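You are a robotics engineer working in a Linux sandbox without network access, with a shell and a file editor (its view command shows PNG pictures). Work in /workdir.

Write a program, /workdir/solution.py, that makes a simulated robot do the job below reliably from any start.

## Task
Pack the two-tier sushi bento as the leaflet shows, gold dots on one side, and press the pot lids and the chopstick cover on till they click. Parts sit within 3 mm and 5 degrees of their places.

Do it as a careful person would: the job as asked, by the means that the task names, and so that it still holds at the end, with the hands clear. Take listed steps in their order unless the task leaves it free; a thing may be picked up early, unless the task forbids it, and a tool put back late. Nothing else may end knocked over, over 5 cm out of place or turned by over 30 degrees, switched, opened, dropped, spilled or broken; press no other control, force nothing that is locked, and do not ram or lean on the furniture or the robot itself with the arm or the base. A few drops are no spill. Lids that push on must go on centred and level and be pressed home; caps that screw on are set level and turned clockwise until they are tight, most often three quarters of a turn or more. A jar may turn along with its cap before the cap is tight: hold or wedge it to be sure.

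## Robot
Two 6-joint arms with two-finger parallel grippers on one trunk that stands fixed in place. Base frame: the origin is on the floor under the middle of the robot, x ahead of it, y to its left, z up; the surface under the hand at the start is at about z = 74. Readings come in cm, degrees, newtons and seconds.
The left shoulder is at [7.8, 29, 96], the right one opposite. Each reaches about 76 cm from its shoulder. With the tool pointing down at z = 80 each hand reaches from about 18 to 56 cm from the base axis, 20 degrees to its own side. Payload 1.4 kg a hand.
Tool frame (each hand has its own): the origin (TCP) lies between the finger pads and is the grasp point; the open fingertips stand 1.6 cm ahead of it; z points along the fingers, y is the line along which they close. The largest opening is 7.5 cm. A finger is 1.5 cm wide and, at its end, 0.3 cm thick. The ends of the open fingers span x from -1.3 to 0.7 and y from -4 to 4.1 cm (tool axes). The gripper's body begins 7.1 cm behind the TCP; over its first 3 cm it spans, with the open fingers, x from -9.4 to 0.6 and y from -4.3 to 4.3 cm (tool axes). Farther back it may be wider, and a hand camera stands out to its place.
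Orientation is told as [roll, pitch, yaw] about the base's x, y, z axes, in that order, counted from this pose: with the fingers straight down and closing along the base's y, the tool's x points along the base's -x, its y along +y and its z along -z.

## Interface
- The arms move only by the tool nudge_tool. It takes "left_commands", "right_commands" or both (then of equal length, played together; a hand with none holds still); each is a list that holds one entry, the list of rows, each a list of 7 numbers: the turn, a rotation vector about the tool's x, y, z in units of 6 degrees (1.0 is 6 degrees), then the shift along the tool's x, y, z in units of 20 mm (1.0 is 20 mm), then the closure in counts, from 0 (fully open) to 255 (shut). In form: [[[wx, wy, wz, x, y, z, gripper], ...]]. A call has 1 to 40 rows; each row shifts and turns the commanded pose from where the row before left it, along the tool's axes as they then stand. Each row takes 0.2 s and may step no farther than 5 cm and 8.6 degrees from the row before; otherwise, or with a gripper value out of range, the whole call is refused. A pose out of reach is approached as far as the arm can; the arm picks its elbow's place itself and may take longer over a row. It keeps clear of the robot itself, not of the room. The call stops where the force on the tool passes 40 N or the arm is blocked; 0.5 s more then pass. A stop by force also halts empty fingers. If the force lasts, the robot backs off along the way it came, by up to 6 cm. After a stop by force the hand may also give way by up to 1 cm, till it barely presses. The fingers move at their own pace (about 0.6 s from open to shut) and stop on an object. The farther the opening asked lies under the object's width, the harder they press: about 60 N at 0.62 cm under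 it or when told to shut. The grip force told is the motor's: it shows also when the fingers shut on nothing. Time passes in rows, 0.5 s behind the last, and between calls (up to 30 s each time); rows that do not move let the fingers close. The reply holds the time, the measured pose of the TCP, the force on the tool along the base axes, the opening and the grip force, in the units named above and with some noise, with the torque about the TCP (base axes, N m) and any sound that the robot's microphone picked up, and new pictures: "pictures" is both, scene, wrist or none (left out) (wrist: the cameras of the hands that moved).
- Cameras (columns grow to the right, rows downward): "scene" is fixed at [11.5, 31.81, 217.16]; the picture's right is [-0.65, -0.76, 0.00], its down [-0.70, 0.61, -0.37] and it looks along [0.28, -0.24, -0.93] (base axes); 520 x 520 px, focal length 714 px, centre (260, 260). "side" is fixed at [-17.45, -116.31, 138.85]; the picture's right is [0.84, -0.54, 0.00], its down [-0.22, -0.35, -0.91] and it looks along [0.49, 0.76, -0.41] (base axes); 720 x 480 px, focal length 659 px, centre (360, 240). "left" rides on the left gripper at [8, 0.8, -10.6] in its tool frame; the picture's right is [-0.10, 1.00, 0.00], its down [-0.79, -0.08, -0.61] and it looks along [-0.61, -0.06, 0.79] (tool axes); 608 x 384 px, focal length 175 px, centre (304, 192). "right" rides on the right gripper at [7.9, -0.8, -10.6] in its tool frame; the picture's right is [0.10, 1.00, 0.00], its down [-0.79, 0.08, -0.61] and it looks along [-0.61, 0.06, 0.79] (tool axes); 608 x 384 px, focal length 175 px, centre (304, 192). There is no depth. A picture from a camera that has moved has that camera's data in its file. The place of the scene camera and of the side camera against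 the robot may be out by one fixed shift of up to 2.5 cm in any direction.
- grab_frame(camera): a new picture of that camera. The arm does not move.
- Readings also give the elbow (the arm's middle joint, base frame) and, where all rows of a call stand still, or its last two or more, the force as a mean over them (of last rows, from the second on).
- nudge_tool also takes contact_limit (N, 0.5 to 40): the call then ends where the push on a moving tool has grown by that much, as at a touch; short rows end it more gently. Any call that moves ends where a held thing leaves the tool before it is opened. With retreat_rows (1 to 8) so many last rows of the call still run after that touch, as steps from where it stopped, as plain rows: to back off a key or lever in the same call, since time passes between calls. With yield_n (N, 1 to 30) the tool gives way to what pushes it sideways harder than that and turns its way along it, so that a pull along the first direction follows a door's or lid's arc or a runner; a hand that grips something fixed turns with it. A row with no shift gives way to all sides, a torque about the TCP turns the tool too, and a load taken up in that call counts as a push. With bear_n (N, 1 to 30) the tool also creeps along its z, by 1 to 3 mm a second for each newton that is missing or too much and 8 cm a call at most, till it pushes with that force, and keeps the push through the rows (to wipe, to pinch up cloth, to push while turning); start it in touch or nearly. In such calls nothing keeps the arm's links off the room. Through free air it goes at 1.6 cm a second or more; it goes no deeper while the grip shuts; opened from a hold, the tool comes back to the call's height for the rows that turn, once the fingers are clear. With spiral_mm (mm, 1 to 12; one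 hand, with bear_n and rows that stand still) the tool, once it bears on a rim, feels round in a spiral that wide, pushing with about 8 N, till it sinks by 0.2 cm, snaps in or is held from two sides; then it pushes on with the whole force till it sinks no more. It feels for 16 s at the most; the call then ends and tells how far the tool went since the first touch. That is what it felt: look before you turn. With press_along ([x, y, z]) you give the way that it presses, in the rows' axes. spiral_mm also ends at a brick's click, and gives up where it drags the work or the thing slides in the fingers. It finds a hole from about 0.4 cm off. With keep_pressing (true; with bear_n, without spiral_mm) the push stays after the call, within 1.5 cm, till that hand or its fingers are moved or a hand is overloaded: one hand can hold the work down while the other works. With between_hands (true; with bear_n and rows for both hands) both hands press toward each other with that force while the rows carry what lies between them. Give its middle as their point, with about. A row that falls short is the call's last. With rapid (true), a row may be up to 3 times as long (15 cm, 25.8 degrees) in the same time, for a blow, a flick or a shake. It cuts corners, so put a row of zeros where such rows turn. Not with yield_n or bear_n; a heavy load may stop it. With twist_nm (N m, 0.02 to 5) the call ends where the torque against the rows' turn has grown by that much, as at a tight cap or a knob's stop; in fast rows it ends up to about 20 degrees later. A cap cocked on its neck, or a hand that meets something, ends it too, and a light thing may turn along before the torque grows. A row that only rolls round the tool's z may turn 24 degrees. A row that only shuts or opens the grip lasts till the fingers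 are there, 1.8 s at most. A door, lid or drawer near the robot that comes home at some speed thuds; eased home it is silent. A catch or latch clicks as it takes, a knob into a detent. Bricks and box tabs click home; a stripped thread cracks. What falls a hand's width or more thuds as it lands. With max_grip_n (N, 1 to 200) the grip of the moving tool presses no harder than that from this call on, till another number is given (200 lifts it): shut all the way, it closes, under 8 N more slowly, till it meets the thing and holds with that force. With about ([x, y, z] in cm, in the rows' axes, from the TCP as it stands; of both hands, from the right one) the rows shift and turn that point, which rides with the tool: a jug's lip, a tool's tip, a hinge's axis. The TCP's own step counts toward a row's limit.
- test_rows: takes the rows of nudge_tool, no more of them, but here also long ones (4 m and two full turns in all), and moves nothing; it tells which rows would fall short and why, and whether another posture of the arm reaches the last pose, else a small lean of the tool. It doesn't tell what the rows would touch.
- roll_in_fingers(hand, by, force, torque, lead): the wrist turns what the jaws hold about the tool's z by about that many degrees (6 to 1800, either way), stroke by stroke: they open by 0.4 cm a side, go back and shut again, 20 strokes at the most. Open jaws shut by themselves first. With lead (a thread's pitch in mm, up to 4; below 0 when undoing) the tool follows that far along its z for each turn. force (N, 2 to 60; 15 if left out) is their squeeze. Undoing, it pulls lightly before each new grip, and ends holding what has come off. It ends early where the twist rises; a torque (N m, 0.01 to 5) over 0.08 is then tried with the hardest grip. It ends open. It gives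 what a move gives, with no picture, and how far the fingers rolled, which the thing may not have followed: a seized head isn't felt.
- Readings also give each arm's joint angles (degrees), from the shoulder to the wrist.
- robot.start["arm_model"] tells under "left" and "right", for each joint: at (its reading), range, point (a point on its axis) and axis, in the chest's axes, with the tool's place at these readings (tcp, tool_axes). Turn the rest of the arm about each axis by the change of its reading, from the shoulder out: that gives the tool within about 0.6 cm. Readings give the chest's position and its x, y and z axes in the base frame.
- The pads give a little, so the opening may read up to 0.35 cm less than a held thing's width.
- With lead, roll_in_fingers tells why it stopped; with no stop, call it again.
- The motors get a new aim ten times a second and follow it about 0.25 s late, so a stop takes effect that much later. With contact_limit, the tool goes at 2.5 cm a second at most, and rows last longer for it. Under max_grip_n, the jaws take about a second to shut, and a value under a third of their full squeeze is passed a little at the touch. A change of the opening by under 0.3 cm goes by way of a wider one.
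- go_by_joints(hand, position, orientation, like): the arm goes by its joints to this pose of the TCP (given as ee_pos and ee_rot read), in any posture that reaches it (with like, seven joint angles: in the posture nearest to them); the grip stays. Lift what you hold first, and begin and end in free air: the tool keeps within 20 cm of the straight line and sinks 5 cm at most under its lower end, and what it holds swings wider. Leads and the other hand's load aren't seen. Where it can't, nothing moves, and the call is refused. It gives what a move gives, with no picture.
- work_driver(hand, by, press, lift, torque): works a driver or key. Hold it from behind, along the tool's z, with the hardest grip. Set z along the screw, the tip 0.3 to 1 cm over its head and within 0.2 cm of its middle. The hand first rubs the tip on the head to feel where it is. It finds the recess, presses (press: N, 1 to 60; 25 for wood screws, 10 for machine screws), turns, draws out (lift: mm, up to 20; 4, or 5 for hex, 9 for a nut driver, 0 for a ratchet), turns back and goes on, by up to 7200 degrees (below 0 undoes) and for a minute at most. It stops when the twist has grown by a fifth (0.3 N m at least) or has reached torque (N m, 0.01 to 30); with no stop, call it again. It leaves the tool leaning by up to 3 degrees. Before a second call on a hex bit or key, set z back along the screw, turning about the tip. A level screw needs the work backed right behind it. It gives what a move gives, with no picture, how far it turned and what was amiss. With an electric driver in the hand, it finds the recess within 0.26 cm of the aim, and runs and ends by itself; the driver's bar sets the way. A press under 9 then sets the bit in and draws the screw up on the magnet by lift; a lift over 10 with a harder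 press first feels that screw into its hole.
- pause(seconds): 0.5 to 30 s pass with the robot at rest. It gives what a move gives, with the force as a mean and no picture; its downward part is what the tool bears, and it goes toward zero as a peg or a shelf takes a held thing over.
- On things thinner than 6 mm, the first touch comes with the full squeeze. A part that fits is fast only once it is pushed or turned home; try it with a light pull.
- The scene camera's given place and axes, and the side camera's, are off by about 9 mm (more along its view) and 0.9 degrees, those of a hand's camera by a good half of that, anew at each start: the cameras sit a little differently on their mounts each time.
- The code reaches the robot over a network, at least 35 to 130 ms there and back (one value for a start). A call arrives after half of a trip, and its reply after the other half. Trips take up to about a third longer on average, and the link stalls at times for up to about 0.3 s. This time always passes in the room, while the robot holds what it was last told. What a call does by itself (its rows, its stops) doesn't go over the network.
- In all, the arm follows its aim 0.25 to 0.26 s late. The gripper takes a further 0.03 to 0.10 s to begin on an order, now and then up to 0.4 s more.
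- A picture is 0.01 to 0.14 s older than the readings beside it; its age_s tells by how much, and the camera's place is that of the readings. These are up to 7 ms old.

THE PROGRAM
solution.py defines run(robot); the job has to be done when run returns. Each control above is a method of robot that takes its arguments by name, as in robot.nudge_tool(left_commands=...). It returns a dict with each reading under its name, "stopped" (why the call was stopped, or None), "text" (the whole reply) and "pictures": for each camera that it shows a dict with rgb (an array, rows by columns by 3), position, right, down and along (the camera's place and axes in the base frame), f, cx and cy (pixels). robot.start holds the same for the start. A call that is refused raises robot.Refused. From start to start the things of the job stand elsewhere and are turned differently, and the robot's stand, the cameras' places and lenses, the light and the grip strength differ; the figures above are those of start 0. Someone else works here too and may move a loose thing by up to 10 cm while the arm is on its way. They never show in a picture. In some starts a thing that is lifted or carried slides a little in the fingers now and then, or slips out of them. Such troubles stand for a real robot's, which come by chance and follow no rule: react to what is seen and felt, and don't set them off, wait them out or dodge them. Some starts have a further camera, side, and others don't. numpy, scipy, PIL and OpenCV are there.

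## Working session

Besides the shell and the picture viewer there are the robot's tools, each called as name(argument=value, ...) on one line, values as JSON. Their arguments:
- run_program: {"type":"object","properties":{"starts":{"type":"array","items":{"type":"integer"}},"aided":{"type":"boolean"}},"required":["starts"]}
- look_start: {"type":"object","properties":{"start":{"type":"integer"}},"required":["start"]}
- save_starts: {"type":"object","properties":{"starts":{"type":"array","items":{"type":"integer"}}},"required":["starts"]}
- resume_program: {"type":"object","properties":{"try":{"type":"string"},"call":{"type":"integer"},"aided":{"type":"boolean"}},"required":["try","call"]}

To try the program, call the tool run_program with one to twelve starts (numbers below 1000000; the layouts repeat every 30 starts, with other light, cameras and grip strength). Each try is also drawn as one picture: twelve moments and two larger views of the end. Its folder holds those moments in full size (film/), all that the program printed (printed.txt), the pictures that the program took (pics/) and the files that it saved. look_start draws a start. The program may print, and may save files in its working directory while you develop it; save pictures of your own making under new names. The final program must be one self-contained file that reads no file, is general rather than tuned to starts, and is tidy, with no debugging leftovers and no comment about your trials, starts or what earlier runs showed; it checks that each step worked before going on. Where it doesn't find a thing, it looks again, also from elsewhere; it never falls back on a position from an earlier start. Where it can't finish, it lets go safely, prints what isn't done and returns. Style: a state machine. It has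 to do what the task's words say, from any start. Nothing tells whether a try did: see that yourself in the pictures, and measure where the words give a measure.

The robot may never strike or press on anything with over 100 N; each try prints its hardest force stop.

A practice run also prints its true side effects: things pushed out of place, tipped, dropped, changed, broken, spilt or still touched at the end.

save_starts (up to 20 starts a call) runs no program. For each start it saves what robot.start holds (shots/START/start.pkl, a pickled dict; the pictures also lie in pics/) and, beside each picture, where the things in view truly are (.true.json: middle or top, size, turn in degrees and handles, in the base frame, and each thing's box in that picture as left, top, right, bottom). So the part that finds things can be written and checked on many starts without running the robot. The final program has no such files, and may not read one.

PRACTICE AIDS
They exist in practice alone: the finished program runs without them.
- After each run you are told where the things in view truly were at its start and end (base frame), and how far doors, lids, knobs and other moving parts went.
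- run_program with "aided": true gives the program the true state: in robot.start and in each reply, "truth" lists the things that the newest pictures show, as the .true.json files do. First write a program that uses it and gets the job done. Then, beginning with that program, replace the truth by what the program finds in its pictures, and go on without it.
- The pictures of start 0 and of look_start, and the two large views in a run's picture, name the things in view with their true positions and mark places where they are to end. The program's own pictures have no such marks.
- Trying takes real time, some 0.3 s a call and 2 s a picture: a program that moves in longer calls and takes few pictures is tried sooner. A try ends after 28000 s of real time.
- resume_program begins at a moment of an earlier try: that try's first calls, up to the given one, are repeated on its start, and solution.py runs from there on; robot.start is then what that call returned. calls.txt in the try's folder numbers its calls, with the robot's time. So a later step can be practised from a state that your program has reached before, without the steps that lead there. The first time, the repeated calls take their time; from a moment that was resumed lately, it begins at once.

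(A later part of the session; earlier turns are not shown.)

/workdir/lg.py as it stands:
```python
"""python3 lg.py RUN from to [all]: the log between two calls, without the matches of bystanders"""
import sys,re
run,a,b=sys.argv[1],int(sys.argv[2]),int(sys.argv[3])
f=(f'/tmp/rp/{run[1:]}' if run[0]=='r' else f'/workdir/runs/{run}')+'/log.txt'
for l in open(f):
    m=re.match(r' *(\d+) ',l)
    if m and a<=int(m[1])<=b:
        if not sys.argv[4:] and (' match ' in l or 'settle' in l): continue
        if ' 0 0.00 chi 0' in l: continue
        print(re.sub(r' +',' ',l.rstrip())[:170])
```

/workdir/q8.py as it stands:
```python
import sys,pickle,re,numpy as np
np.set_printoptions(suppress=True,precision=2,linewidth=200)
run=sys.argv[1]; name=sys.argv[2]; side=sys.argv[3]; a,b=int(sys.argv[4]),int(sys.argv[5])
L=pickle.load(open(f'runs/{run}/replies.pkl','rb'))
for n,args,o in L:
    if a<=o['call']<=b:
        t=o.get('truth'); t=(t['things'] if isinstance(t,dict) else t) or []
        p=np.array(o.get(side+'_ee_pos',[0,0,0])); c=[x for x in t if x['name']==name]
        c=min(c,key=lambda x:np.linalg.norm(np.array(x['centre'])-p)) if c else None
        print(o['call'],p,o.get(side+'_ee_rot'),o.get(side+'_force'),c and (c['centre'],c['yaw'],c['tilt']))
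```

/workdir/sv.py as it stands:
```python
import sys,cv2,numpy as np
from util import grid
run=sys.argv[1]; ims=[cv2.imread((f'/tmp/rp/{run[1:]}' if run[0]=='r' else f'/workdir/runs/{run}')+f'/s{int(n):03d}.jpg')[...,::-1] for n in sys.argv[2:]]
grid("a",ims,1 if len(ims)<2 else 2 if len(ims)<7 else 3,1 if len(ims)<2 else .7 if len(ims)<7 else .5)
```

View /workdir/runs/029_start11/film.png

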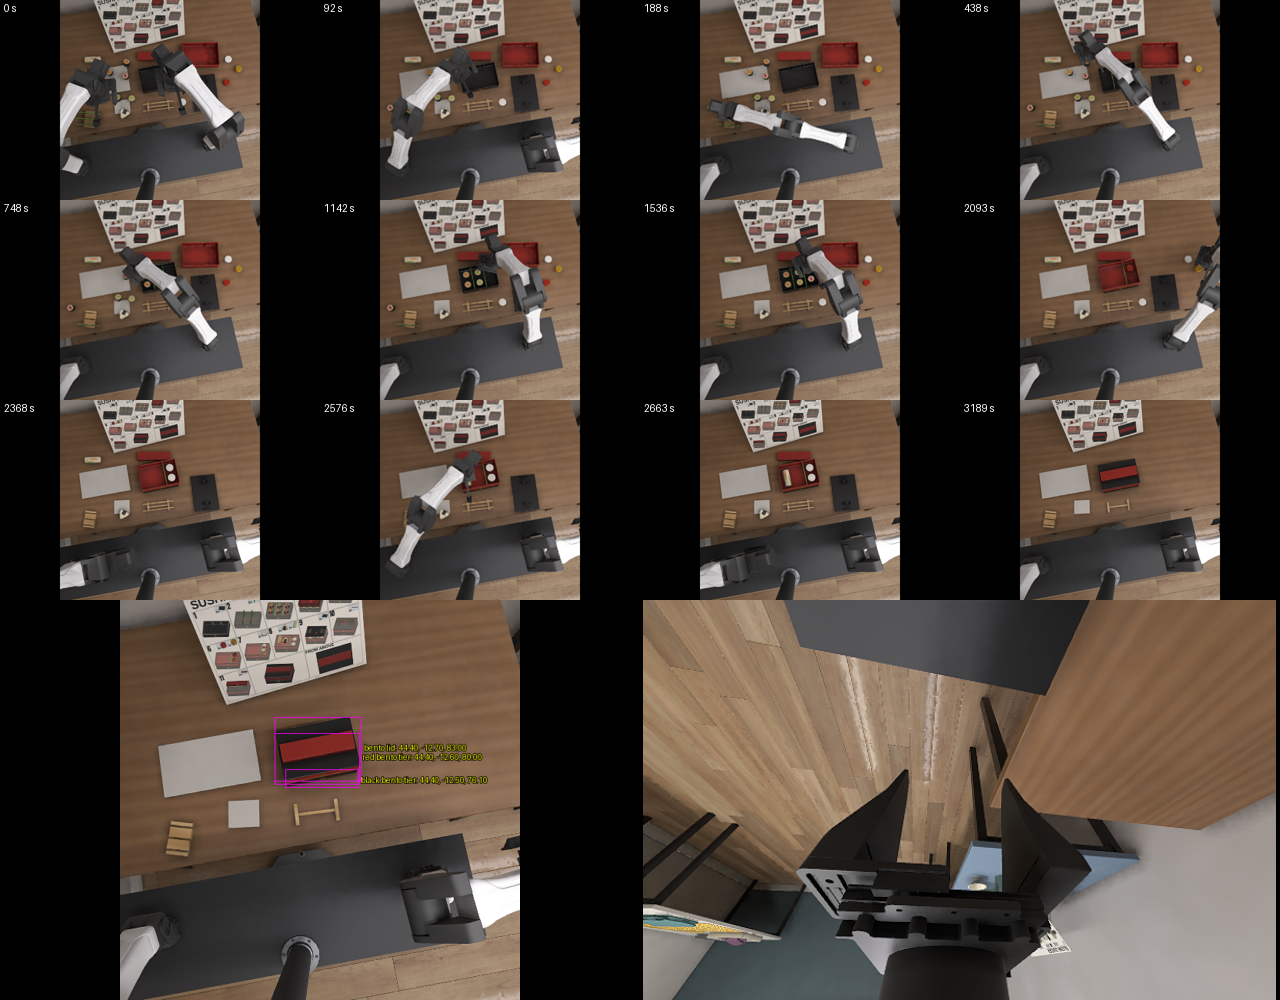

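```bash
cd /workdir && python lg.py 029_start11 1850 1920 | cut -c1-130 | tail -60
```

```text
1863 descend 1.64 aside 0.29 held 0.05 -0.29 [1.4, -0.2, -0.6]
1864 snap 359 ['chopstick cover'] [True]
1870 descend 1.01 aside 0.07 held 0.20 -0.18 [-4.1, -2.5, -0.2]
1871 descend 0.68 aside 0.10 held 0.09 0.26 [-0.1, -0.5, 0.1]
1872 descend 0.10 aside 0.12 held 0.22 0.28 [0.3, 0.1, 0.5]
1872 STATE GRASP 20 chopstick cover real 2635
1873 snap 360 ['chopstick cover'] [True]
1881 width 4.69 4.7 22.3 [ 0.02 -0.05 0.07 0.15 -0.11 -0.2 ]
1882 rise [-0.21 -0.09 0.68]
1883 rise [-0.01 0.07 2. ]
1884 snap 361 ['chopstick cover'] [True]
1884 in hand [-0.12 0.04 -0.13 0.29 0.24 0.03]
1884 STATE CARRY 20 chopstick cover real 2653
1885 route 0.0 0 7
1886 swing right 15 [22.67 29.9 67.15 72.9 24. 66.66] lead [0.15 0.02 0.19]
1886 STATE SET_DOWN 20 chopstick cover real 2660
1887 snap 362 ['chopstick cover', 'lid'] [True, True]
1887 TRUTH lid [ 0.14 -0.05 0.12] yaw 0.6 lean 0.2/0
1887 align 2.00: 0.27 6.78 1.0
1890 descend 5.96 aside 0.10 held 0.22 -0.24 [-0.4, -0.7, 0.3]
1891 descend 5.28 aside 0.11 held 0.10 -0.09 [-1.0, 0.2, 0.1]
1892 descend 4.88 aside 0.10 held 0.10 0.19 [-0.1, -0.3, -1.0]
1893 descend 4.02 aside 0.01 held 0.13 0.01 [1.2, 1.2, -0.1]
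1894 snap 363 ['chopstick cover', 'lid'] [True, True]
1894 TRUTH lid [ 0.16 -0.04 0.12] yaw 0.6 lean 0.2/0
1894 align 2.00: 0.11 4.09 0.3
1895 descend 3.69 aside 0.06 held 0.05 0.22 [0.0, 0.5, 0.3]
1896 descend 3.14 aside 0.08 held 0.13 0.28 [0.3, -0.1, -0.6]
1897 descend 2.40 aside 0.03 held 0.13 0.14 [0.5, -0.2, 0.7]
1898 descend 2.05 aside 0.11 held 0.11 0.04 [0.1, 0.2, -0.3]
1901 snap 364 ['chopstick cover', 'lid'] [True, True]
1901 TRUTH lid [ 0.16 -0.04 0.12] yaw 0.6 lean 0.2/0
1901 align 2.00: 0.10 1.91 1.3
1904 descend 1.77 aside 0.01 held 0.08 -0.11 [0.9, -0.4, -0.8]
1905 descend 1.52 aside 0.03 held 0.10 -0.06 [1.3, 0.1, 0.2]
1906 descend 1.26 aside 0.07 held 0.05 -0.02 [-0.3, 0.1, 0.4]
1907 descend 0.74 aside 0.05 held 0.02 0.07 [0.3, 0.3, 0.1]
1908 descend 0.19 aside 0.03 held 0.01 0.12 [0.6, 0.0, 1.0]
1909 REPLY None [] {'heard': 'snap'}
1909 descend 0.12 aside 0.05 held 0.05 0.53 [-0.1, -0.7, 4.1]
1910 descend 0.05 aside 0.05 held 0.08 1.05 [1.0, 0.6, 6.1]
1912 snap 365 ['chopstick cover', 'lid'] [True, True]
1912 TRUTH lid [0.18 0.06 0.02] yaw 0.6 lean 0.2/1
1912 seated? [0. 0.] [-0.01 0.04 0.16 -0.16 0.26 -0.08] 1
1912 STATE RELEASE 20 chopstick cover real 2699
1915 rise [ 0.05 -0.09 0.78]
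1916 rise [0.01 0.03 2.05]
1917 STATE CHECK 20 chopstick cover real 2706
1917 route 0.3 0 2
1918 swing right 17 [24.27 37.79 56.74 72.98 1.05 0.23] lead [ 0.32 0.1 -0.2 ]
1919 snap 366 ['lid', 'chopstick cover'] [True, True]
1919 TRUTH lid [0.19 0.06 0.12] yaw 0.7 lean 0.2/0
1919 CHECK chopstick cover [ 0.02 -0.09 0.04 0.31 0.12 -0.14]
1919 flat [-0.01 0.11] 0.11 0.1
1919 TRUTH lid [0.19 0.06 0.12] yaw 0.7 lean 0.2/0
1919 STATE CHOOSE 20 chopstick cover real 2710
1919 STATE FINISH 20 chopstick cover real 2710
1919 route 0.3 0 0
1920 swing right 33 [-86.67 -20.43 105.93 84.61 0.55 1.44] lead [ 0.48 -0.18 0.29]
1920 real time 2715.082202911377 cpu 189.212885769
```

```bash
cd /workdir && python lg.py 029_start27 45 275 | grep -E "STATE|TROUBLE|move|REPLY|swing|seated|in hand" | cut -c1-190 | head -70
```

```text
 45 swing right 30 [23.07 39.34 69.77 71.68 -0.1 0.03] lead [-0. 0.04 -0.02]
 47 swing right 13 [ 31.69 17.93 103.21 60.06 0. -0.19] lead [-0.21 0.16 0.08]
 48 STATE CHOOSE 20 None real 108
 48 STATE SEARCH 20 None real 108
 49 swing right 26 [-84.69 -19.52 104.44 85.19 -0.3 -0.01] lead [-0.03 0.16 -0.11]
 50 swing left 23 [-85.04 -19.39 104.24 85.05 -0.22 0.43] lead [ 0.08 0.31 -0.16]
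 52 swing left 23 [ -0.52 -24.62 65.15 80.27 0.19 -0.25] lead [-0.11 0.16 0.33]
 53 swing right 18 [-60.31 44.3 50.28 86.03 -0.9 -0.39] lead [ 0.16 0.04 -0.14]
 55 swing right 13 [-43.38 59.29 21.88 87.54 -1.02 -0.61] lead [ 0.06 0.04 -0.4 ]
 57 swing right 14 [-24.79 56.44 31.65 69.42 -1.03 -0.56] lead [-0.01 0.02 0.08]
 59 swing right 20 [-12.38 7.25 105.02 68.84 -0.68 -1.02] lead [-0.11 0.17 -0.02]
 61 swing right 16 [ 6.61 53.61 34. 93.3 -0.5 -0.21] lead [-0.06 0.19 -0.16]
 63 swing right 19 [47.73 30.06 74.32 76.82 -0.01 0.67] lead [-0.06 0.31 0.15]
 65 swing right 13 [36.63 52.25 35.13 81.52 -0.17 0.16] lead [ 0.15 -0.02 -0.28]
 67 swing right 39 [-84.31 -19.78 104.4 84.99 -0.15 -0.28] lead [-0.22 0.23 -0.2 ]
 68 swing left 27 [-24.95 62.01 19.63 67.21 2.41 1.67] lead [ 0.07 -0.07 0.22]
 70 swing left 21 [-27.86 5.05 107.1 61.65 1.72 3.84] lead [ 0.03 -0.09 0.24]
 72 swing left 15 [-12.28 43.63 49.92 78.99 1.63 1.77] lead [ 0.19 0.05 -0.23]
 74 swing left 18 [-23.44 0. 127.01 46.42 1.86 4.8 ] lead [0.05 0.07 0.1 ]
 75 STATE PLAN 20 divider real 175
 75 move divider right 1.9 black tier [ -2.25 0. 2.94 0. -24.87 0. ]
 75 STATE APPROACH 20 divider real 175
 76 swing left 23 [ -0.19 -25.08 64.82 80.36 0.39 -0.01] lead [ 0.15 -0.03 -0.03]
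 78 swing right 52 [69.64 62.47 25.14 70.57 12.97 26.72] lead [ 0. 0.25 -0.25]
 95 STATE GRASP 20 divider real 199
 102 in hand [-0.04 0. 0.12 -0.49 0.41 -0.22]
 102 STATE CARRY 20 divider real 207
 104 swing right 25 [ 21.78 8.59 118.57 29.17 -6.94 -13.88] lead [ 0.1 -0.05 -0.3 ]
 105 swing left 25 [-30.93 30.66 74.07 45.41 -39.72 53.24] lead [ 0. -0.17 -0.31]
 105 STATE SET_DOWN 20 divider real 218
 127 seated? [0. 0.] [-0.1 0.07 3.01 0.22 0.02 -0.09] 0
 141 seated? [0. 0.] [0.11 0.01 0.11 0.11 0.1 0.2 ] 0
 141 STATE RELEASE 20 divider real 260
 146 STATE CHECK 20 divider real 263
 147 swing left 25 [ -0.43 -25.57 65.57 79.7 0.19 0.16] lead [0.16 0.15 0.01]
 148 swing right 13 [ 19.53 60.73 37.65 96.96 2.45 -12.46] lead [ 0.12 0.12 -0.2 ]
 149 STATE CHOOSE 20 divider real 269
 149 STATE SEARCH 20 divider real 269
 150 swing right 32 [-84.79 -19.84 104.41 85.33 -0.02 -0.11] lead [-0.08 0.09 -0.21]
 151 swing left 23 [-85.22 -19.3 104.15 84.94 -0.31 0.51] lead [ 0.16 0.4 -0.17]
 153 swing left 23 [ -0.81 -24.5 64.57 80.83 0.73 -0.04] lead [0.02 0.15 0.21]
 154 swing right 18 [-59.83 44.5 49.39 86.61 -1. -0.07] lead [ 0.08 0.04 -0.38]
 156 swing right 13 [-43.23 61.46 18.01 89.33 -1.26 0.23] lead [ 0.08 0.4 -0.3 ]
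 158 swing right 14 [-24.47 57.52 30.39 69.88 -1.16 0.34] lead [0.05 0.18 0.46]
 160 swing right 20 [-11.97 6.84 105.46 68.91 -0.99 -0.43] lead [ 0.14 0.05 -0.06]
 162 swing right 16 [ 7.05 52.86 35.32 92.42 -0.7 0.05] lead [-0.09 0.09 -0.18]
 164 swing right 19 [48.42 29.66 75.06 76.58 -0.32 0.78] lead [0.05 0.23 0.18]
 166 swing right 13 [37.08 51.78 36.88 80.24 -0.38 0.6 ] lead [ 0.09 -0.07 0.08]
 168 swing right 39 [-84.48 -19.57 104.37 85.19 -0.24 -0.21] lead [-0.13 0.17 -0.15]
 169 swing left 26 [-25.3 55.18 27.14 66.96 2.58 2.49] lead [ 0.14 0.03 -0.01]
 171 swing left 20 [-27.75 5.04 106.68 62.11 2.06 4.23] lead [ 0.18 -0. 0.24]
 173 swing left 15 [-12.32 45.24 47.91 79.82 1.97 2.2 ] lead [ 0.1 0.03 -0.04]
 175 swing left 16 [-17.81 7.38 117.97 48.58 2.12 3.89] lead [ 0.16 0.04 -0.04]
 176 STATE PLAN 20 divider real 326
 176 move divider left 1.3 black tier [ -0.16 0. 2.98 0. -14.92 0. ]
 176 STATE APPROACH 20 divider real 326
 177 swing left 17 [-15.9 -9.02 139.3 37.57 -11.16 -63.18] lead [ 0.04 0.07 -0.18]
 186 STATE GRASP 20 divider real 335
 194 in hand [-0.11 0. -0.06 0. -0.32 0. ]
 194 STATE CARRY 20 divider real 342
 196 swing left 25 [-56.65 63.26 27.04 76.88 14.96 62.54] lead [ 0.33 -0.19 0.02]
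 197 swing right 25 [-11.09 32.46 68.77 95.92 41.18 23.67] lead [ 0.09 0. -0.12]
 197 STATE SET_DOWN 20 divider real 352
 225 seated? [0. 0.] [-0.06 -0.05 3. 0.14 0.03 0.24] 0
 232 REPLY None [] {'left hand out of reach, approached as far as the arm can': 'row 1 (row 1: the arm would meet the other arm; short by 0.3 cm and 0.0 degrees)'}
 232 TROUBLE the left arm stopped: left hand out of reach, approached as far as the arm can
 232 STATE RECOVER 20 divider real 389
 233 swing right 25 [-84.66 -19.87 104.32 85.26 0.03 0.16] lead [-0.12 0.15 -0.26]
 235 swing left 24 [-84.75 -20.38 105.51 84.87 0.07 -0.15] lead [-0.1 -0.17 0.12]
 237 swing left 23 [ -0.62 -24.79 65.24 80.36 0.16 -0.14] lead [-0.01 0.22 0.34]
```

```bash
cd /workdir && sed -n 60,245p m/a_geometry.py | sed -n '/JOINT_LOW/,$p' | head -110
```

```text
JOINT_LOW, JOINT_HIGH = np.array([-110, -60, 9, -72, -86, -117]), np.array([110, 116, 150, 100.5, 86, 117])
JOINT_SPARE = np.array([0, 2, 4, 2, 5, 5])
JOINT_STIFFNESS = np.array([140, 140, 140, 25, 17, 17])  # N cm for each degree
JOINT_FRICTION = np.array([0, 0.4, 0.2, 0.25, 0.15, 0.1])  # degrees by which a moving joint trails


def forward(foot, q):
    """The tool's pose at joint angles q, and the step that a turn of each joint gives."""
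    links = [(shift(*foot, SHOULDER_HEIGHT), 'z', q[0]), (shift(SHOULDER_OUT), 'y', q[1]),
             (shift(z=UPPER_ARM), 'y', q[2]), (shift(z=FOREARM), 'y', q[3]),
             (shift(z=WRIST) @ DOWN, 'x', q[4]), (np.eye(4), 'z', q[5])]
    pose, twists = np.eye(4), []
    for link, axis, angle in links:
        pose = pose @ link @ turn(axis, angle)
        direction = pose[:3, 'xyz'.index(axis)]
        twists.append(np.r_[np.cross(pose[:3, 3], direction), direction])
    return pose @ DOWN @ shift(*HAND), np.array(twists).T


def backward(foot, pose):
    """The joint angles for a pose of the tool, or for an array of poses; out of reach, the arm points toward it."""
    wrist = pose[..., :3, 3] - pose[..., :3, :3] @ HAND
    dx, dy = wrist[..., 0] - foot[0], wrist[..., 1] - foot[1]
    azimuth = np.degrees(np.arctan2(dy, dx))
    local = turn('z', -azimuth) @ pose
    tilt = np.degrees(np.arctan2(local[..., 0, 2], -local[..., 2, 2]))
    side = np.degrees(np.arcsin(np.clip(local[..., 1, 2], -1, 1)))
    rest = turn('x', -side) @ turn('y', tilt) @ local @ DOWN
    spin = np.degrees(np.arctan2(rest[..., 1, 0], rest[..., 0, 0]))
    out = np.hypot(dx, dy) - SHOULDER_OUT - WRIST * np.sin(tilt * DEG)
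    up = wrist[..., 2] - SHOULDER_HEIGHT + WRIST * np.cos(tilt * DEG)
    bend = (out ** 2 + up ** 2 - UPPER_ARM ** 2 - FOREARM ** 2) / (2 * UPPER_ARM * FOREARM)
    elbow = np.arccos(np.clip(bend, -1, math.cos(JOINT_LOW[2] * DEG)))
    shoulder = np.arctan2(out, up) - np.arctan2(FOREARM * np.sin(elbow), UPPER_ARM + FOREARM * np.cos(elbow))
    return np.stack([azimuth, shoulder / DEG, elbow / DEG, 180 - tilt - (shoulder + elbow) / DEG, side, spin], -1)


def within_range(q):
    return np.clip(q, JOINT_LOW + JOINT_SPARE * [0, 0.5, 0, 0.5, 0.5, 0.5], JOINT_HIGH - JOINT_SPARE / 2)


def strain(q):
    """How awkward joint angles are: infinite near their limits."""
    stretched = (np.maximum(50 - q[..., 2], 0) / 30) ** 2 + (np.maximum(23 - q[..., 2], 0) / 5) ** 2
    cost = stretched + (q[..., 4] / 45) ** 2 + (q[..., 5] / 110) ** 4
    return np.where(((q > JOINT_LOW + JOINT_SPARE) & (q < JOINT_HIGH - JOINT_SPARE)).all(-1), cost, np.inf)


# --------------------------------------------------------------------------------------- solids

class Solid:
    """The convex hull of some points."""

    def __init__(self, points):
        hull = ConvexHull(points)
        self.points = hull.points[hull.vertices]
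        self.centre = self.points.mean(0)
        self.planes = np.unique(hull.equations.round(5) + 0.0, axis=0)
        edges = [(np.delete(corners, k), face, other)
                 for face, corners in enumerate(hull.simplices) for k, other in enumerate(hull.neighbors[face])
                 if face < other and hull.equations[face, :3] @ hull.equations[other, :3] < 0.99999]
        self.edges = np.array([hull.points[ends] for ends, _, _ in edges])
        self.sides = np.array([hull.equations[[face, other]] for _, face, other in edges])

    def silhouette(self, eye):
        facing = self.sides[..., :3] @ eye + self.sides[..., 3] > 0
        return self.edges[facing[:, 0] != facing[:, 1]]

    def hides(self, eye, points, margin):
        """Which of the points it covers, seen from the eye."""
        start = self.planes[:, :3] @ eye + self.planes[:, 3] - margin
        slope = (points - eye) @ self.planes[:, :3].T
        crossing = -start / np.where(np.abs(slope) < 1e-9, 1e-9, slope)
        enter = np.where(slope < 0, crossing, 0).max(1)
        return enter < np.where(slope < 0, 1, crossing).min(1).clip(max=1)


class Body:
    """Several solids as one, with points along their edges."""

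    def __init__(self, solids):
        edges = np.vstack([solid.edges for solid in solids])
        points = np.vstack([np.linspace(a, b, 2 + int(norm(b - a) / 0.4)) for a, b in edges])
        self.blocks, self.points = solids, points[np.unique((points / 0.15).round(), axis=0, return_index=True)[1]]
        self.corners = np.vstack([solid.points for solid in solids])
        self.planes = np.vstack([solid.planes for solid in solids])
        self.starts = np.cumsum([0] + [len(solid.planes) for solid in solids[:-1]])
        self.low, self.high = self.corners.min(0), self.corners.max(0)

    def distance(self, points, reach):
        """The distance of the nearest point, up to reach; below zero inside."""
        near = points[((points > self.low - reach) & (points < self.high + reach)).all(1)]
        if not len(near):
            return reach
        sides = near @ self.planes[:, :3].T + self.planes[:, 3]
        return min(reach, np.maximum.reduceat(sides, self.starts, axis=1).min())

    def gap(self, other, relative, reach):
        """The gap, up to reach, to another body that has this pose in the body's frame."""
        corners = place(relative, other.corners)
        if (corners.min(0) > self.high + reach).any() or (corners.max(0) < self.low - reach).any():
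            return reach
        return min(self.distance(place(relative, other.points), reach),
                   other.distance(place(inverse(relative), self.points), reach))


def rectangle(length, width, x=0.0, y=0.0):
    return np.array([[-1, -1], [1, -1], [1, 1], [-1, 1]]) * [length / 2, width / 2] + [x, y]
```

```bash
cd /workdir && for k in 0 9 11 16 18 17 6 25 29 21 12; do echo "== $k"; awk '/STATE/{s=$3; p=$5} p=="divider" && /seated\?/' runs/029_start$k/log.txt | sed -e 's/  */ /g' | awk '{printf "%s:(%s %s) ", $1,$3$4,$0 ~ /x/ ? "" : ""} END{print ""}'; done; python lg.py 029_start21 100 200 | grep -E "STATE|TROUBLE|move|REPLY|swing|seated|in hand|TRUTH divider|align" | cut -c1-150 | head -90
```

```text
== 0
92:([0.0.] ) 108:([0.0.] ) 154:([0.0.] ) 168:([0.0.] ) 866:([0.0.] ) 884:([0.0.] ) 896:([0.0.] ) 
== 9
96:([0.0.] ) 112:([0.0.] ) 173:([0.0.] ) 191:([0.0.] ) 208:([0.30. ) 231:([-0.30. ) 250:([0.60. ) 272:([-0.60. ) 323:([0.0.] ) 344:([0.0.] ) 955:([0.0.] ) 972:([0.0.] ) 
== 11
107:([0.0.] ) 127:([0.0.] ) 181:([0.0.] ) 199:([0.0.] ) 1153:([0.0.] ) 1166:([0.0.] ) 1214:([0.0.] ) 1226:([0.0.] ) 
== 16
95:([0.0.] ) 115:([0.0.] ) 167:([0.0.] ) 181:([0.0.] ) 237:([0.0.] ) 249:([0.0.] ) 951:([0.0.] ) 963:([0.0.] ) 
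== 18
104:([0.0.] ) 128:([0.0.] ) 217:([0.0.] ) 232:([0.0.] ) 244:([0.0.] ) 1036:([0.0.] ) 1057:([0.0.] ) 1070:([0.0.] ) 
== 17
91:([0.0.] ) 107:([0.0.] ) 162:([0.0.] ) 175:([0.0.] ) 1104:([0.0.] ) 1118:([0.0.] ) 
== 6
124:([0.0.] ) 142:([0.0.] ) 193:([0.0.] ) 208:([0.0.] ) 975:([0.0.] ) 995:([0.0.] ) 
== 25
102:([0.0.] ) 116:([0.0.] ) 145:([0.30. ) 153:([0.30. ) 170:([0.30. ) 187:([0.30.09] ) 199:([0.3 ) 212:([0.30.18] ) 224:([0.3 ) 260:([0.0.] ) 275:([0.0.] ) 287:([0.0.] ) 334:([0.0.] ) 346:([0.0.] ) 373:([0.0.] ) 1287:([0.0.] ) 1300:([0.0.] ) 
== 29
92:([0.0.] ) 107:([0.0.] ) 120:([0.0.] ) 177:([0.0.] ) 192:([0.0.] ) 206:([0.0.] ) 1345:([0.0.] ) 1367:([0.0.] ) 1380:([0.0.] ) 
== 21
103:([0.0.] ) 121:([0.0.] ) 137:([0.30. ) 159:([-0.30. ) 179:([0.60. ) 197:([-0.60. ) 226:([0.0.] ) 245:([0.0.] ) 261:([0.0.] ) 313:([0.0.] ) 331:([0.0.] ) 348:([0.30. ) 365:([-0.30. ) 386:([0.60. ) 404:([-0.60. ) 433:([0.0.] ) 451:([0.0.] ) 465:([0.30. ) 480:([-0.30. ) 492:([-0.30. ) 1343:([0.0.] ) 1359:([0.0.] ) 1407:([0.0.] ) 1420:([0.0.] ) 
== 12
106:([0.0.] ) 124:([0.0.] ) 136:([0.0.] ) 192:([0.0.] ) 204:([0.0.] ) 1106:([0.0.] ) 1118:([0.0.] ) 1174:([0.0.] ) 1187:([0.0.] ) 
 102 TRUTH divider [-0.06 0.37 0.22] yaw 0.5 lean 0.9/2 rel [-0.2 -0. 0.21]
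 103 TRUTH divider [-0.08 0.36 0.26] yaw 0.5 lean 0.9/2
 103 seated? [0. 0.] [ 0.31 0.02 3.88 -0.07 -0.56 0. ] 0
 105 TRUTH divider [-0.07 0.35 0.31] yaw 0.5 lean 0.8/2 rel [-0.21 -0.01 0.3 ]
 106 TRUTH divider [-0.06 0.36 0.31] yaw 0.4 lean 0.8/2
 106 align 4.30: 0.21 4.63 0.5
 110 TRUTH divider [-0.07 0.34 0.3 ] yaw 0.6 lean 0.6/1 rel [-0.22 -0.03 0.28]
 111 TRUTH divider [-0.08 0.33 0.32] yaw 0.6 lean 0.5/1
 111 align 4.30: 0.03 4.23 0.2
 120 TRUTH divider [-0.06 0.34 0.32] yaw 0.6 lean 1.1/2 rel [-0.1 -0.01 0.3 ]
 121 TRUTH divider [-0.06 0.34 0.33] yaw 0.6 lean 1.1/2
 121 seated? [0. 0.] [ 0.34 0.13 3.84 0.21 -0.89 0.24] 0
 123 TRUTH divider [-0.05 0.32 0.34] yaw 0.6 lean 0.5/1 rel [-0.11 -0.03 0.31]
 124 TRUTH divider [-0.04 0.32 0.33] yaw 0.6 lean 0.5/1
 124 align 4.30: 0.22 4.44 0.4
 127 TRUTH divider [-0.09 0.37 0.34] yaw 0.4 lean 0.4/1 rel [-0.16 0.03 0.31]
 128 TRUTH divider [-0.09 0.36 0.34] yaw 0.4 lean 0.4/1
 128 align 4.30: 0.10 4.24 0.2
 136 TRUTH divider [-0.03 0.33 0.27] yaw 0.2 lean 1.0/2 rel [-0.09 -0. 0.24]
 137 TRUTH divider [-0.04 0.32 0.27] yaw 0.2 lean 1.0/2
 137 seated? [0.3 0. ] [ 0.58 -0.04 3.87 0.01 -0.64 -0.01] 0
 139 TRUTH divider [-0.08 0.31 0.28] yaw 0.1 lean 0.5/1 rel [-0.16 -0.02 0.24]
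 140 TRUTH divider [-0.07 0.32 0.28] yaw -0.1 lean 0.5/1
 140 align 4.30: 0.68 4.47 0.3
 147 TRUTH divider [-0.04 0.37 0.35] yaw 0.2 lean 0.4/1 rel [-0.1 0.07 0.32]
 148 TRUTH divider [-0.03 0.38 0.35] yaw 0.2 lean 0.4/1
 148 align 4.30: 0.11 4.35 0.1
 158 TRUTH divider [-0.08 0.29 0.29] yaw 0.1 lean 0.4/1 rel [-0.14 -0. 0.26]
 159 TRUTH divider [-0.07 0.3 0.3 ] yaw 0.2 lean 0.3/1
 159 seated? [-0.3 0. ] [-0.29 0.08 4.19 0.32 0. 0.11] 0
 161 TRUTH divider [0. 0.27 0.32] yaw 0.2 lean 0.3/1 rel [-0.07 -0.02 0.29]
 162 TRUTH divider [-0.1 0.27 0.33] yaw 0.1 lean 0.2/1
 162 align 4.30: 1.06 4.81 0.4
 169 TRUTH divider [0.01 0.35 0.31] yaw 0.2 lean 0.4/1 rel [-0.07 0.07 0.27]
 170 TRUTH divider [0.01 0.35 0.31] yaw 0.2 lean 0.4/1
 170 align 4.30: 0.08 4.19 0.3
 178 TRUTH divider [-0.08 0.34 0.3 ] yaw -0.0 lean 1.1/2 rel [-0.15 0.05 0.26]
 179 TRUTH divider [-0.08 0.32 0.3 ] yaw -0.0 lean 1.1/2
 179 seated? [0.6 0. ] [ 0.92 0.04 3.88 0.21 -0.7 -0.03] 0
 181 TRUTH divider [-0.08 0.31 0.33] yaw -0.0 lean 0.8/2 rel [-0.17 0.03 0.29]
 182 TRUTH divider [-0.09 0.32 0.33] yaw -0.1 lean 0.8/2
 182 align 4.30: 1.26 4.52 0.4
 188 TRUTH divider [-0.08 0.27 0.36] yaw 0.3 lean 0.6/1 rel [-0.17 -0.01 0.32]
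 189 TRUTH divider [-0.07 0.27 0.36] yaw 0.3 lean 0.6/1
 189 align 4.30: 0.08 4.34 0.3
 196 TRUTH divider [-0.01 0.29 0.34] yaw 0.0 lean 0.5/1 rel [-0.09 0.02 0.3 ]
 197 TRUTH divider [-0. 0.29 0.34] yaw 0.1 lean 0.5/1
 197 seated? [-0.6 0. ] [-0.52 -0.03 4.23 0.07 0.11 0.05] 0
 199 TROUBLE the divider does not go in
 199 STATE RECOVER 20 divider real 323
 200 swing right 29 [-84.93 -19.74 104.55 85.09 -0.1 0.03] lead [-0.01 0.15 -0.12]
```

```bash
cd /workdir && python lg.py 029_start21 72 121 all | grep -v " match " | cut -c1-150 | head -90; python q8.py 029_start21 'bento divider' right 110 121
```

```text
 72 settle [ 0.16 0.16 0.28 -0.17 0.22 0.16] [ 0.07 -0.18 -0.19]
 73 settle [-0.12 -0.01 -0.21 -0.17 0.22 0.18] [ 0.13 -0.17 -0.25]
 74 settle [-0.04 -0.01 0.07 0.05 -0.17 0.19] [ 0.24 -0.07 0.14]
 75 width 0.19 0.3 53.7 [ 0.06 0.02 0.08 0.12 -0.06 -0.29]
 76 rise [-0.07 -0.14 0.51]
 77 rise [0.09 0.07 2.04]
 78 snap 23 ['divider'] [True]
 78 TRUTH divider [-0.29 0.49 -0.15] yaw 0.1 lean 4.9/3
 78 in hand [-0.06 0.11 -0.28 1.84 1.58 -0.99]
 78 STATE CARRY 20 divider real 161
 79 route 0.3 0 4
 80 swing right 23 [ 3.73 33.7 81.82 50.72 -0.14 -11.69] lead [-0.17 -0.08 -0.5 ]
 80 route 0.3 0 0
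 81 swing left 28 [-35.21 45.53 47.42 48.26 -33.72 35.23] lead [-0.27 -0.15 -0.38]
 81 STATE SET_DOWN 20 divider real 173
 82 snap 24 ['divider', 'black tier'] [True, True]
 82 TRUTH divider [0. 0.35 0.1 ] yaw 0.8 lean 1.6/2 rel [-0.18 -0.03 0.09]
 82 TRUTH black tier [0.18 0.38 0.01] yaw -0.3 lean 0.4/0
 83 snap 25 ['black tier', 'divider'] [True, True]
 83 TRUTH black tier [0.17 0.36 0.01] yaw -0.2 lean 0.4/0 rel [ 0.11 0.03 -0.17]
 83 TRUTH divider [0.07 0.33 0.17] yaw 0.8 lean 1.8/2
 83 align 4.30: 0.19 6.00 2.1
 84 descend 5.31 aside 0.25 held 0.25 -0.13 [-1.2, -0.6, 0.1]
 85 descend 4.60 aside 0.10 held 0.10 -0.12 [0.1, 0.1, 0.0]
 86 descend 4.37 aside 0.04 held 0.07 0.06 [-0.4, -0.5, 0.3]
 86 settle [ 0.02 -0.01 -0.08 0.15 -0.25 0.1 ] [-0.04 0.05 -0.31]
 87 snap 26 ['divider', 'black tier'] [True, True]
 87 TRUTH divider [0.03 0.36 0.14] yaw 0.6 lean 0.6/1 rel [-0.12 -0.02 0.13]
 87 TRUTH black tier [0.15 0.37 0.01] yaw -0.2 lean 0.4/0
 88 snap 27 ['black tier', 'divider'] [True, True]
 88 TRUTH black tier [0.16 0.38 0.01] yaw -0.3 lean 0.4/0 rel [ 0.16 0.02 -0.17]
 88 TRUTH divider [-0.01 0.36 0.18] yaw 0.6 lean 0.4/1
 88 align 4.30: 0.11 4.40 0.1
 88 settle [ 0.02 -0.09 -0.12 0.04 0.07 0.03] [-0.04 0.05 -0.31]
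 89 settle [ 0.06 -0.08 -0.02 0.02 0.17 -0.06] [ 0.03 0.12 -0.31]
 90 settle [ 0.11 0.03 0.07 0.01 0.27 -0.07] [ 0.11 0.09 -0.22]
 91 settle [-0.07 0.03 0.12 -0.06 -0.15 0.02] [ 0.02 0.08 -0.12]
 92 settle [ 0.08 -0.01 0.13 0.03 0.23 0.02] [-0.15 0.06 0.01]
 93 settle [ 0.15 -0. -0.09 0.1 0.33 -0.08] [0.14 0.06 0.27]
 94 settle [-0.29 -0.01 -0.11 -0.02 -0.58 0.1 ] [0.08 0.11 0.1 ]
 96 descend 4.01 aside 0.02 held 0.00 0.01 [-0.6, -0.5, 0.3]
 97 descend 3.87 aside 0.02 held 0.02 0.17 [-0.7, -0.1, 0.3]
 98 descend 3.81 aside 0.29 held 0.31 0.39 [1.7, -0.5, -0.2]
 99 descend 3.79 aside 0.28 held 0.51 0.64 [-0.3, -0.1, 2.6]
 100 descend 3.76 aside 0.29 held 0.73 0.89 [-0.9, -0.1, 4.1]
 102 snap 28 ['divider', 'black tier'] [True, True]
 102 TRUTH divider [-0.06 0.37 0.22] yaw 0.5 lean 0.9/2 rel [-0.2 -0. 0.21]
 102 TRUTH black tier [0.14 0.37 0.01] yaw -0.4 lean 0.4/0
 103 snap 29 ['black tier', 'divider'] [True, True]
 103 TRUTH black tier [0.15 0.37 0.01] yaw -0.5 lean 0.4/0 rel [ 0.23 0.01 -0.25]
 103 TRUTH divider [-0.08 0.36 0.26] yaw 0.5 lean 0.9/2
 103 seated? [0. 0.] [ 0.31 0.02 3.88 -0.07 -0.56 0. ] 0
 104 rise [-0.06 -0.01 0.77]
 105 snap 30 ['divider', 'black tier'] [True, True]
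 105 TRUTH divider [-0.07 0.35 0.31] yaw 0.5 lean 0.8/2 rel [-0.21 -0.01 0.3 ]
 105 TRUTH black tier [0.15 0.36 0.02] yaw -0.4 lean 0.4/0
 106 snap 31 ['black tier', 'divider'] [True, True]
 106 TRUTH black tier [0.15 0.37 0.02] yaw -0.5 lean 0.4/0 rel [ 0.21 0. -0.3 ]
 106 TRUTH divider [-0.06 0.36 0.31] yaw 0.4 lean 0.8/2
 106 align 4.30: 0.21 4.63 0.5
 107 descend 4.53 aside 0.14 held 0.07 0.19 [0.6, -0.4, 0.5]
 108 descend 4.21 aside 0.09 held 0.18 0.07 [-0.3, -0.6, 0.1]
 108 settle [ 0.09 -0.06 0.06 0.15 0.27 0.18] [-0.05 0.1 -0.29]
 109 settle [ 0.03 0. 0.09 0.19 0.07 -0.12] [-0.04 0.1 -0.2 ]
 110 snap 32 ['divider', 'black tier'] [True, True]
 110 TRUTH divider [-0.07 0.34 0.3 ] yaw 0.6 lean 0.6/1 rel [-0.22 -0.03 0.28]
 110 TRUTH black tier [0.15 0.36 0.02] yaw -0.4 lean 0.4/0
 111 snap 33 ['black tier', 'divider'] [True, True]
 111 TRUTH black tier [0.16 0.37 0.02] yaw -0.5 lean 0.4/0 rel [ 0.24 0.04 -0.3 ]
 111 TRUTH divider [-0.08 0.33 0.32] yaw 0.6 lean 0.5/1
 111 align 4.30: 0.03 4.23 0.2
 112 descend 3.97 aside 0.16 held 0.22 0.02 [-0.4, 0.2, -0.6]
 113 descend 3.86 aside 0.24 held 0.23 0.19 [0.5, 0.1, 1.9]
 114 descend 3.84 aside 0.25 held 0.48 0.46 [0.2, 0.2, 3.4]
 115 descend 3.80 aside 0.24 held 0.73 0.69 [-1.5, 0.0, 3.7]
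 116 descend 3.76 aside 0.23 held 0.88 0.93 [-1.2, 0.1, 3.6]
 117 descend 3.78 aside 0.23 held 1.28 1.30 [-0.1, -0.5, 4.2]
 118 descend 3.76 aside 0.24 held 1.56 1.55 [0.2, 0.4, 6.1]
 120 snap 34 ['divider', 'black tier'] [True, True]
 120 TRUTH divider [-0.06 0.34 0.32] yaw 0.6 lean 1.1/2 rel [-0.1 -0.01 0.3 ]
 120 TRUTH black tier [0.04 0.35 0.02] yaw -0.6 lean 0.4/0
 121 snap 35 ['black tier', 'divider'] [True, True]
 121 TRUTH black tier [0.05 0.35 0.02] yaw -0.6 lean 0.4/0 rel [ 0.11 0.02 -0.31]
 121 TRUTH divider [-0.06 0.34 0.33] yaw 0.6 lean 1.1/2
 121 seated? [0. 0.] [ 0.34 0.13 3.84 0.21 -0.89 0.24] 0
110 [ 46.7  -26.48  80.85] [0.3, -12.9, -7.7] [-0.5, -0.6, 0.3] ([46.8, -26.5, 79.9], 174.0, 1)
111 [ 46.7  -26.48  80.85] [0.3, -12.9, -7.7] [-1.3, 0.0, 0.0] ([46.8, -26.5, 79.9], 174.0, 1)
112 [ 46.87 -26.44  80.58] [0.7, -13.1, -7.8] [-0.4, 0.2, -0.6] ([47.0, -26.4, 79.7], 174.0, 1)
113 [ 46.94 -26.42  80.47] [0.7, -13.3, -7.8] [0.5, 0.1, 1.9] ([47.0, -26.4, 79.6], 174.0, 2)
114 [ 46.95 -26.42  80.45] [0.6, -13.4, -7.7] [0.2, 0.2, 3.4] ([47.0, -26.4, 79.6], 174.0, 2)
115 [ 46.94 -26.41  80.4 ] [0.7, -13.6, -8.0] [-1.5, 0.0, 3.7] ([47.0, -26.4, 79.6], 174.0, 2)
116 [ 46.94 -26.46  80.36] [0.8, -13.8, -8.0] [-1.2, 0.1, 3.6] ([47.1, -26.4, 79.5], 174.0, 2)
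117 [ 46.94 -26.46  80.38] [0.6, -13.7, -8.0] [-0.1, -0.5, 4.2] ([47.1, -26.4, 79.5], 174.0, 2)
118 [ 46.94 -26.41  80.36] [0.6, -13.7, -7.9] [0.2, 0.4, 6.1] ([47.1, -26.4, 79.5], 174.0, 2)
119 [ 47.01 -26.37  80.44] [0.7, -13.9, -7.8] [-0.4, -0.5, 0.0] ([47.1, -26.4, 79.5], 174.0, 2)
120 [ 47.01 -26.37  80.44] [0.7, -13.9, -7.8] [0.8, 0.0, -0.1] ([47.1, -26.4, 79.5], 174.0, 2)
121 [ 47.01 -26.37  80.44] [0.7, -13.9, -7.8] [-0.3, 0.6, 0.8] ([47.1, -26.4, 79.5], 174.0, 2)
```

```bash
cd /workdir && python lg.py 029_start21 147 159 all | grep -E "descend|settle|seated" | cut -c1-150; python q8.py 029_start21 'bento divider' right 147 159;  python q8.py 029_start21 'black bento tier' right 158 159; python lg.py 029_start21 215 261 all | grep -E "descend|seated|TRUTH divider" | cut -c1-150; python sv.py 029_start21 32 33 42 43
```

```text
 148 settle [ 0.06 0.06 -0.07 -0.09 0.09 -0.03] [-0.12 0.04 -0.31]
 149 settle [ 0.19 0. 0.11 0.18 0.48 -0.12] [ 0.04 0.02 -0.17]
 150 settle [-0.25 0.04 -0.05 0.04 -0.44 -0.02] [0.13 0.03 0.26]
 151 settle [-0.14 -0. -0.05 0.03 -0.24 -0.02] [-0.05 0.04 0.14]
 152 settle [ 0.06 0.02 0.01 0.12 -0.04 -0.01] [0. 0.01 0.16]
 153 descend 4.20 aside 0.01 held 0.08 0.21 [-0.6, 0.3, 2.3]
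 154 descend 4.18 aside 0.03 held 0.07 0.48 [-0.9, 0.2, 3.0]
 155 descend 4.17 aside 0.09 held 0.15 0.77 [-0.8, -0.6, 4.4]
 156 descend 4.16 aside 0.07 held 0.21 1.06 [-0.5, 0.0, 6.1]
 159 seated? [-0.3 0. ] [-0.29 0.08 4.19 0.32 0. 0.11] 0
147 [ 46.35 -26.45  80.93] [0.3, -12.9, -8.0] [-0.4, -0.2, 0.5] ([46.4, -26.5, 80.0], 174.0, 1)
148 [ 46.35 -26.45  80.93] [0.3, -12.9, -8.0] [-0.1, -0.1, -0.4] ([46.4, -26.5, 80.0], 174.0, 1)
149 [ 46.26 -26.5   80.74] [0.0, -12.5, -7.9] [-0.5, 0.5, -0.8] ([46.3, -26.5, 79.8], 174.0, 1)
150 [ 46.64 -26.5   81.  ] [0.2, -13.4, -8.0] [0.1, 0.0, -0.7] ([46.7, -26.5, 80.1], 174.0, 2)
151 [ 46.52 -26.53  80.97] [0.2, -13.2, -8.0] [1.2, 0.4, -0.5] ([46.6, -26.5, 80.0], 174.0, 1)
152 [ 46.35 -26.49  80.87] [0.1, -13.0, -8.0] [0.9, 0.6, -0.3] ([46.4, -26.5, 79.9], 174.0, 1)
153 [ 46.4  -26.51  80.79] [0.6, -13.0, -8.1] [-0.6, 0.3, 2.3] ([46.5, -26.4, 79.9], 174.0, 1)
154 [ 46.41 -26.52  80.77] [0.5, -13.0, -8.1] [-0.9, 0.2, 3.0] ([46.5, -26.4, 79.9], 174.0, 1)
155 [ 46.4  -26.41  80.76] [0.4, -13.0, -8.0] [-0.8, -0.6, 4.4] ([46.5, -26.4, 79.9], 174.0, 1)
156 [ 46.4  -26.43  80.75] [0.4, -13.0, -8.0] [-0.5, 0.0, 6.1] ([46.5, -26.4, 79.9], 174.0, 1)
157 [ 46.4  -26.41  80.8 ] [0.5, -13.0, -8.0] [0.2, 0.2, 0.3] ([46.5, -26.4, 79.9], 174.0, 1)
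158 [ 46.4  -26.41  80.79] [0.5, -13.0, -8.0] [-0.2, -0.1, 0.6] ([46.5, -26.4, 79.9], 174.0, 1)
159 [ 46.4  -26.41  80.79] [0.5, -13.0, -8.0] [-0.1, -0.2, 0.2] ([46.5, -26.4, 79.9], 174.0, 1)
158 [ 46.4  -26.41  80.79] [0.5, -13.0, -8.0] [-0.2, -0.1, 0.6] ([47.0, -23.3, 76.1], -95.0, 0)
159 [ 46.4  -26.41  80.79] [0.5, -13.0, -8.0] [-0.1, -0.2, 0.2] ([47.0, -23.3, 76.1], -95.0, 0)
 217 TRUTH divider [0. 0.3 0.23] yaw 0.4 lean 0.7/1 rel [-0.1 0.02 0.19]
 218 TRUTH divider [-0. 0.31 0.26] yaw 0.4 lean 0.7/1
 219 descend 4.20 aside 0.09 held 0.05 -0.09 [0.0, 0.3, -1.7]
 220 descend 3.91 aside 0.04 held 0.03 -0.07 [1.1, -0.2, -0.7]
 221 descend 3.81 aside 0.21 held 0.22 0.18 [-1.8, -0.5, 1.8]
 222 descend 3.81 aside 0.22 held 0.42 0.46 [0.3, -0.3, 3.2]
 223 descend 3.77 aside 0.22 held 0.63 0.71 [-1.8, 0.1, 3.6]
 225 TRUTH divider [-0.02 0.29 0.32] yaw -0.1 lean 1.1/2 rel [-0.12 0.01 0.28]
 226 TRUTH divider [-0.03 0.29 0.35] yaw 0.0 lean 1.1/2
 226 seated? [0. 0.] [ 0.35 0.06 3.83 0.19 -0.67 0.21] 0
 228 TRUTH divider [0.03 0.29 0.3 ] yaw 0.0 lean 1.1/2 rel [-0.08 0.01 0.26]
 229 TRUTH divider [-0.06 0.29 0.3 ] yaw -0.0 lean 1.2/2
 230 descend 4.38 aside 0.14 held 0.10 0.06 [-1.2, -0.7, 0.3]
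 238 TRUTH divider [0.05 0.33 0.31] yaw -0.2 lean 0.6/1 rel [-0.06 0.05 0.27]
 239 TRUTH divider [-0.05 0.34 0.32] yaw -0.2 lean 0.6/1
 240 descend 4.12 aside 0.14 held 0.12 0.06 [0.2, 0.1, 0.7]
 241 descend 3.72 aside 0.12 held 0.09 -0.04 [-0.3, 0.9, -0.1]
 242 descend 3.36 aside 0.12 held 0.10 -0.03 [0.2, 0.3, -0.5]
 243 descend 3.08 aside 0.02 held 0.06 0.01 [0.4, -0.4, -0.3]
 244 TRUTH divider [0.03 0.36 0.29] yaw 0.0 lean 0.4/1 rel [-0.08 0.09 0.24]
 245 TRUTH divider [0.02 0.34 0.31] yaw 0.1 lean 0.4/1
 245 seated? [0. 0.] [-0.04 0.09 3.09 0.11 0.24 0.27] 0
 246 TRUTH divider [0.01 0.34 0.3 ] yaw 0.1 lean 0.4/1 rel [-0.09 0.08 0.25]
 247 TRUTH divider [0.01 0.33 0.31] yaw 0.2 lean 0.4/1
 250 descend 2.97 aside 0.05 held 0.22 -0.11 [-2.2, 0.3, 0.0]
 251 descend 2.81 aside 0.02 held 0.09 0.10 [-2.0, -0.2, 1.5]
 252 descend 2.80 aside 0.01 held 0.09 0.25 [-2.6, 1.0, -0.3]
 253 descend 2.44 aside 0.01 held 0.09 0.49 [-1.1, 0.1, 1.6]
 254 descend 1.55 aside 0.01 held 0.04 0.24 [-1.0, -0.7, 0.4]
 255 descend 0.90 aside 0.02 held 0.03 -0.05 [-0.9, -0.1, 0.1]
 256 descend 0.31 aside 0.08 held 0.08 0.01 [-0.7, -0.7, 2.9]
 257 descend 0.31 aside 0.00 held 0.01 0.60 [-1.1, 0.0, 3.6]
 258 descend 0.28 aside 0.07 held 0.07 1.17 [0.2, -0.8, 7.5]
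 260 TRUTH divider [0.07 0.34 0.35] yaw 0.1 lean 0.6/1 rel [-0.06 0.04 0.3 ]
 261 TRUTH divider [0.06 0.3 0.35] yaw 0.3 lean 0.6/1
 261 seated? [0. 0.] [-0.03 0.04 0.33 -0.05 0.07 0.35] 0
```

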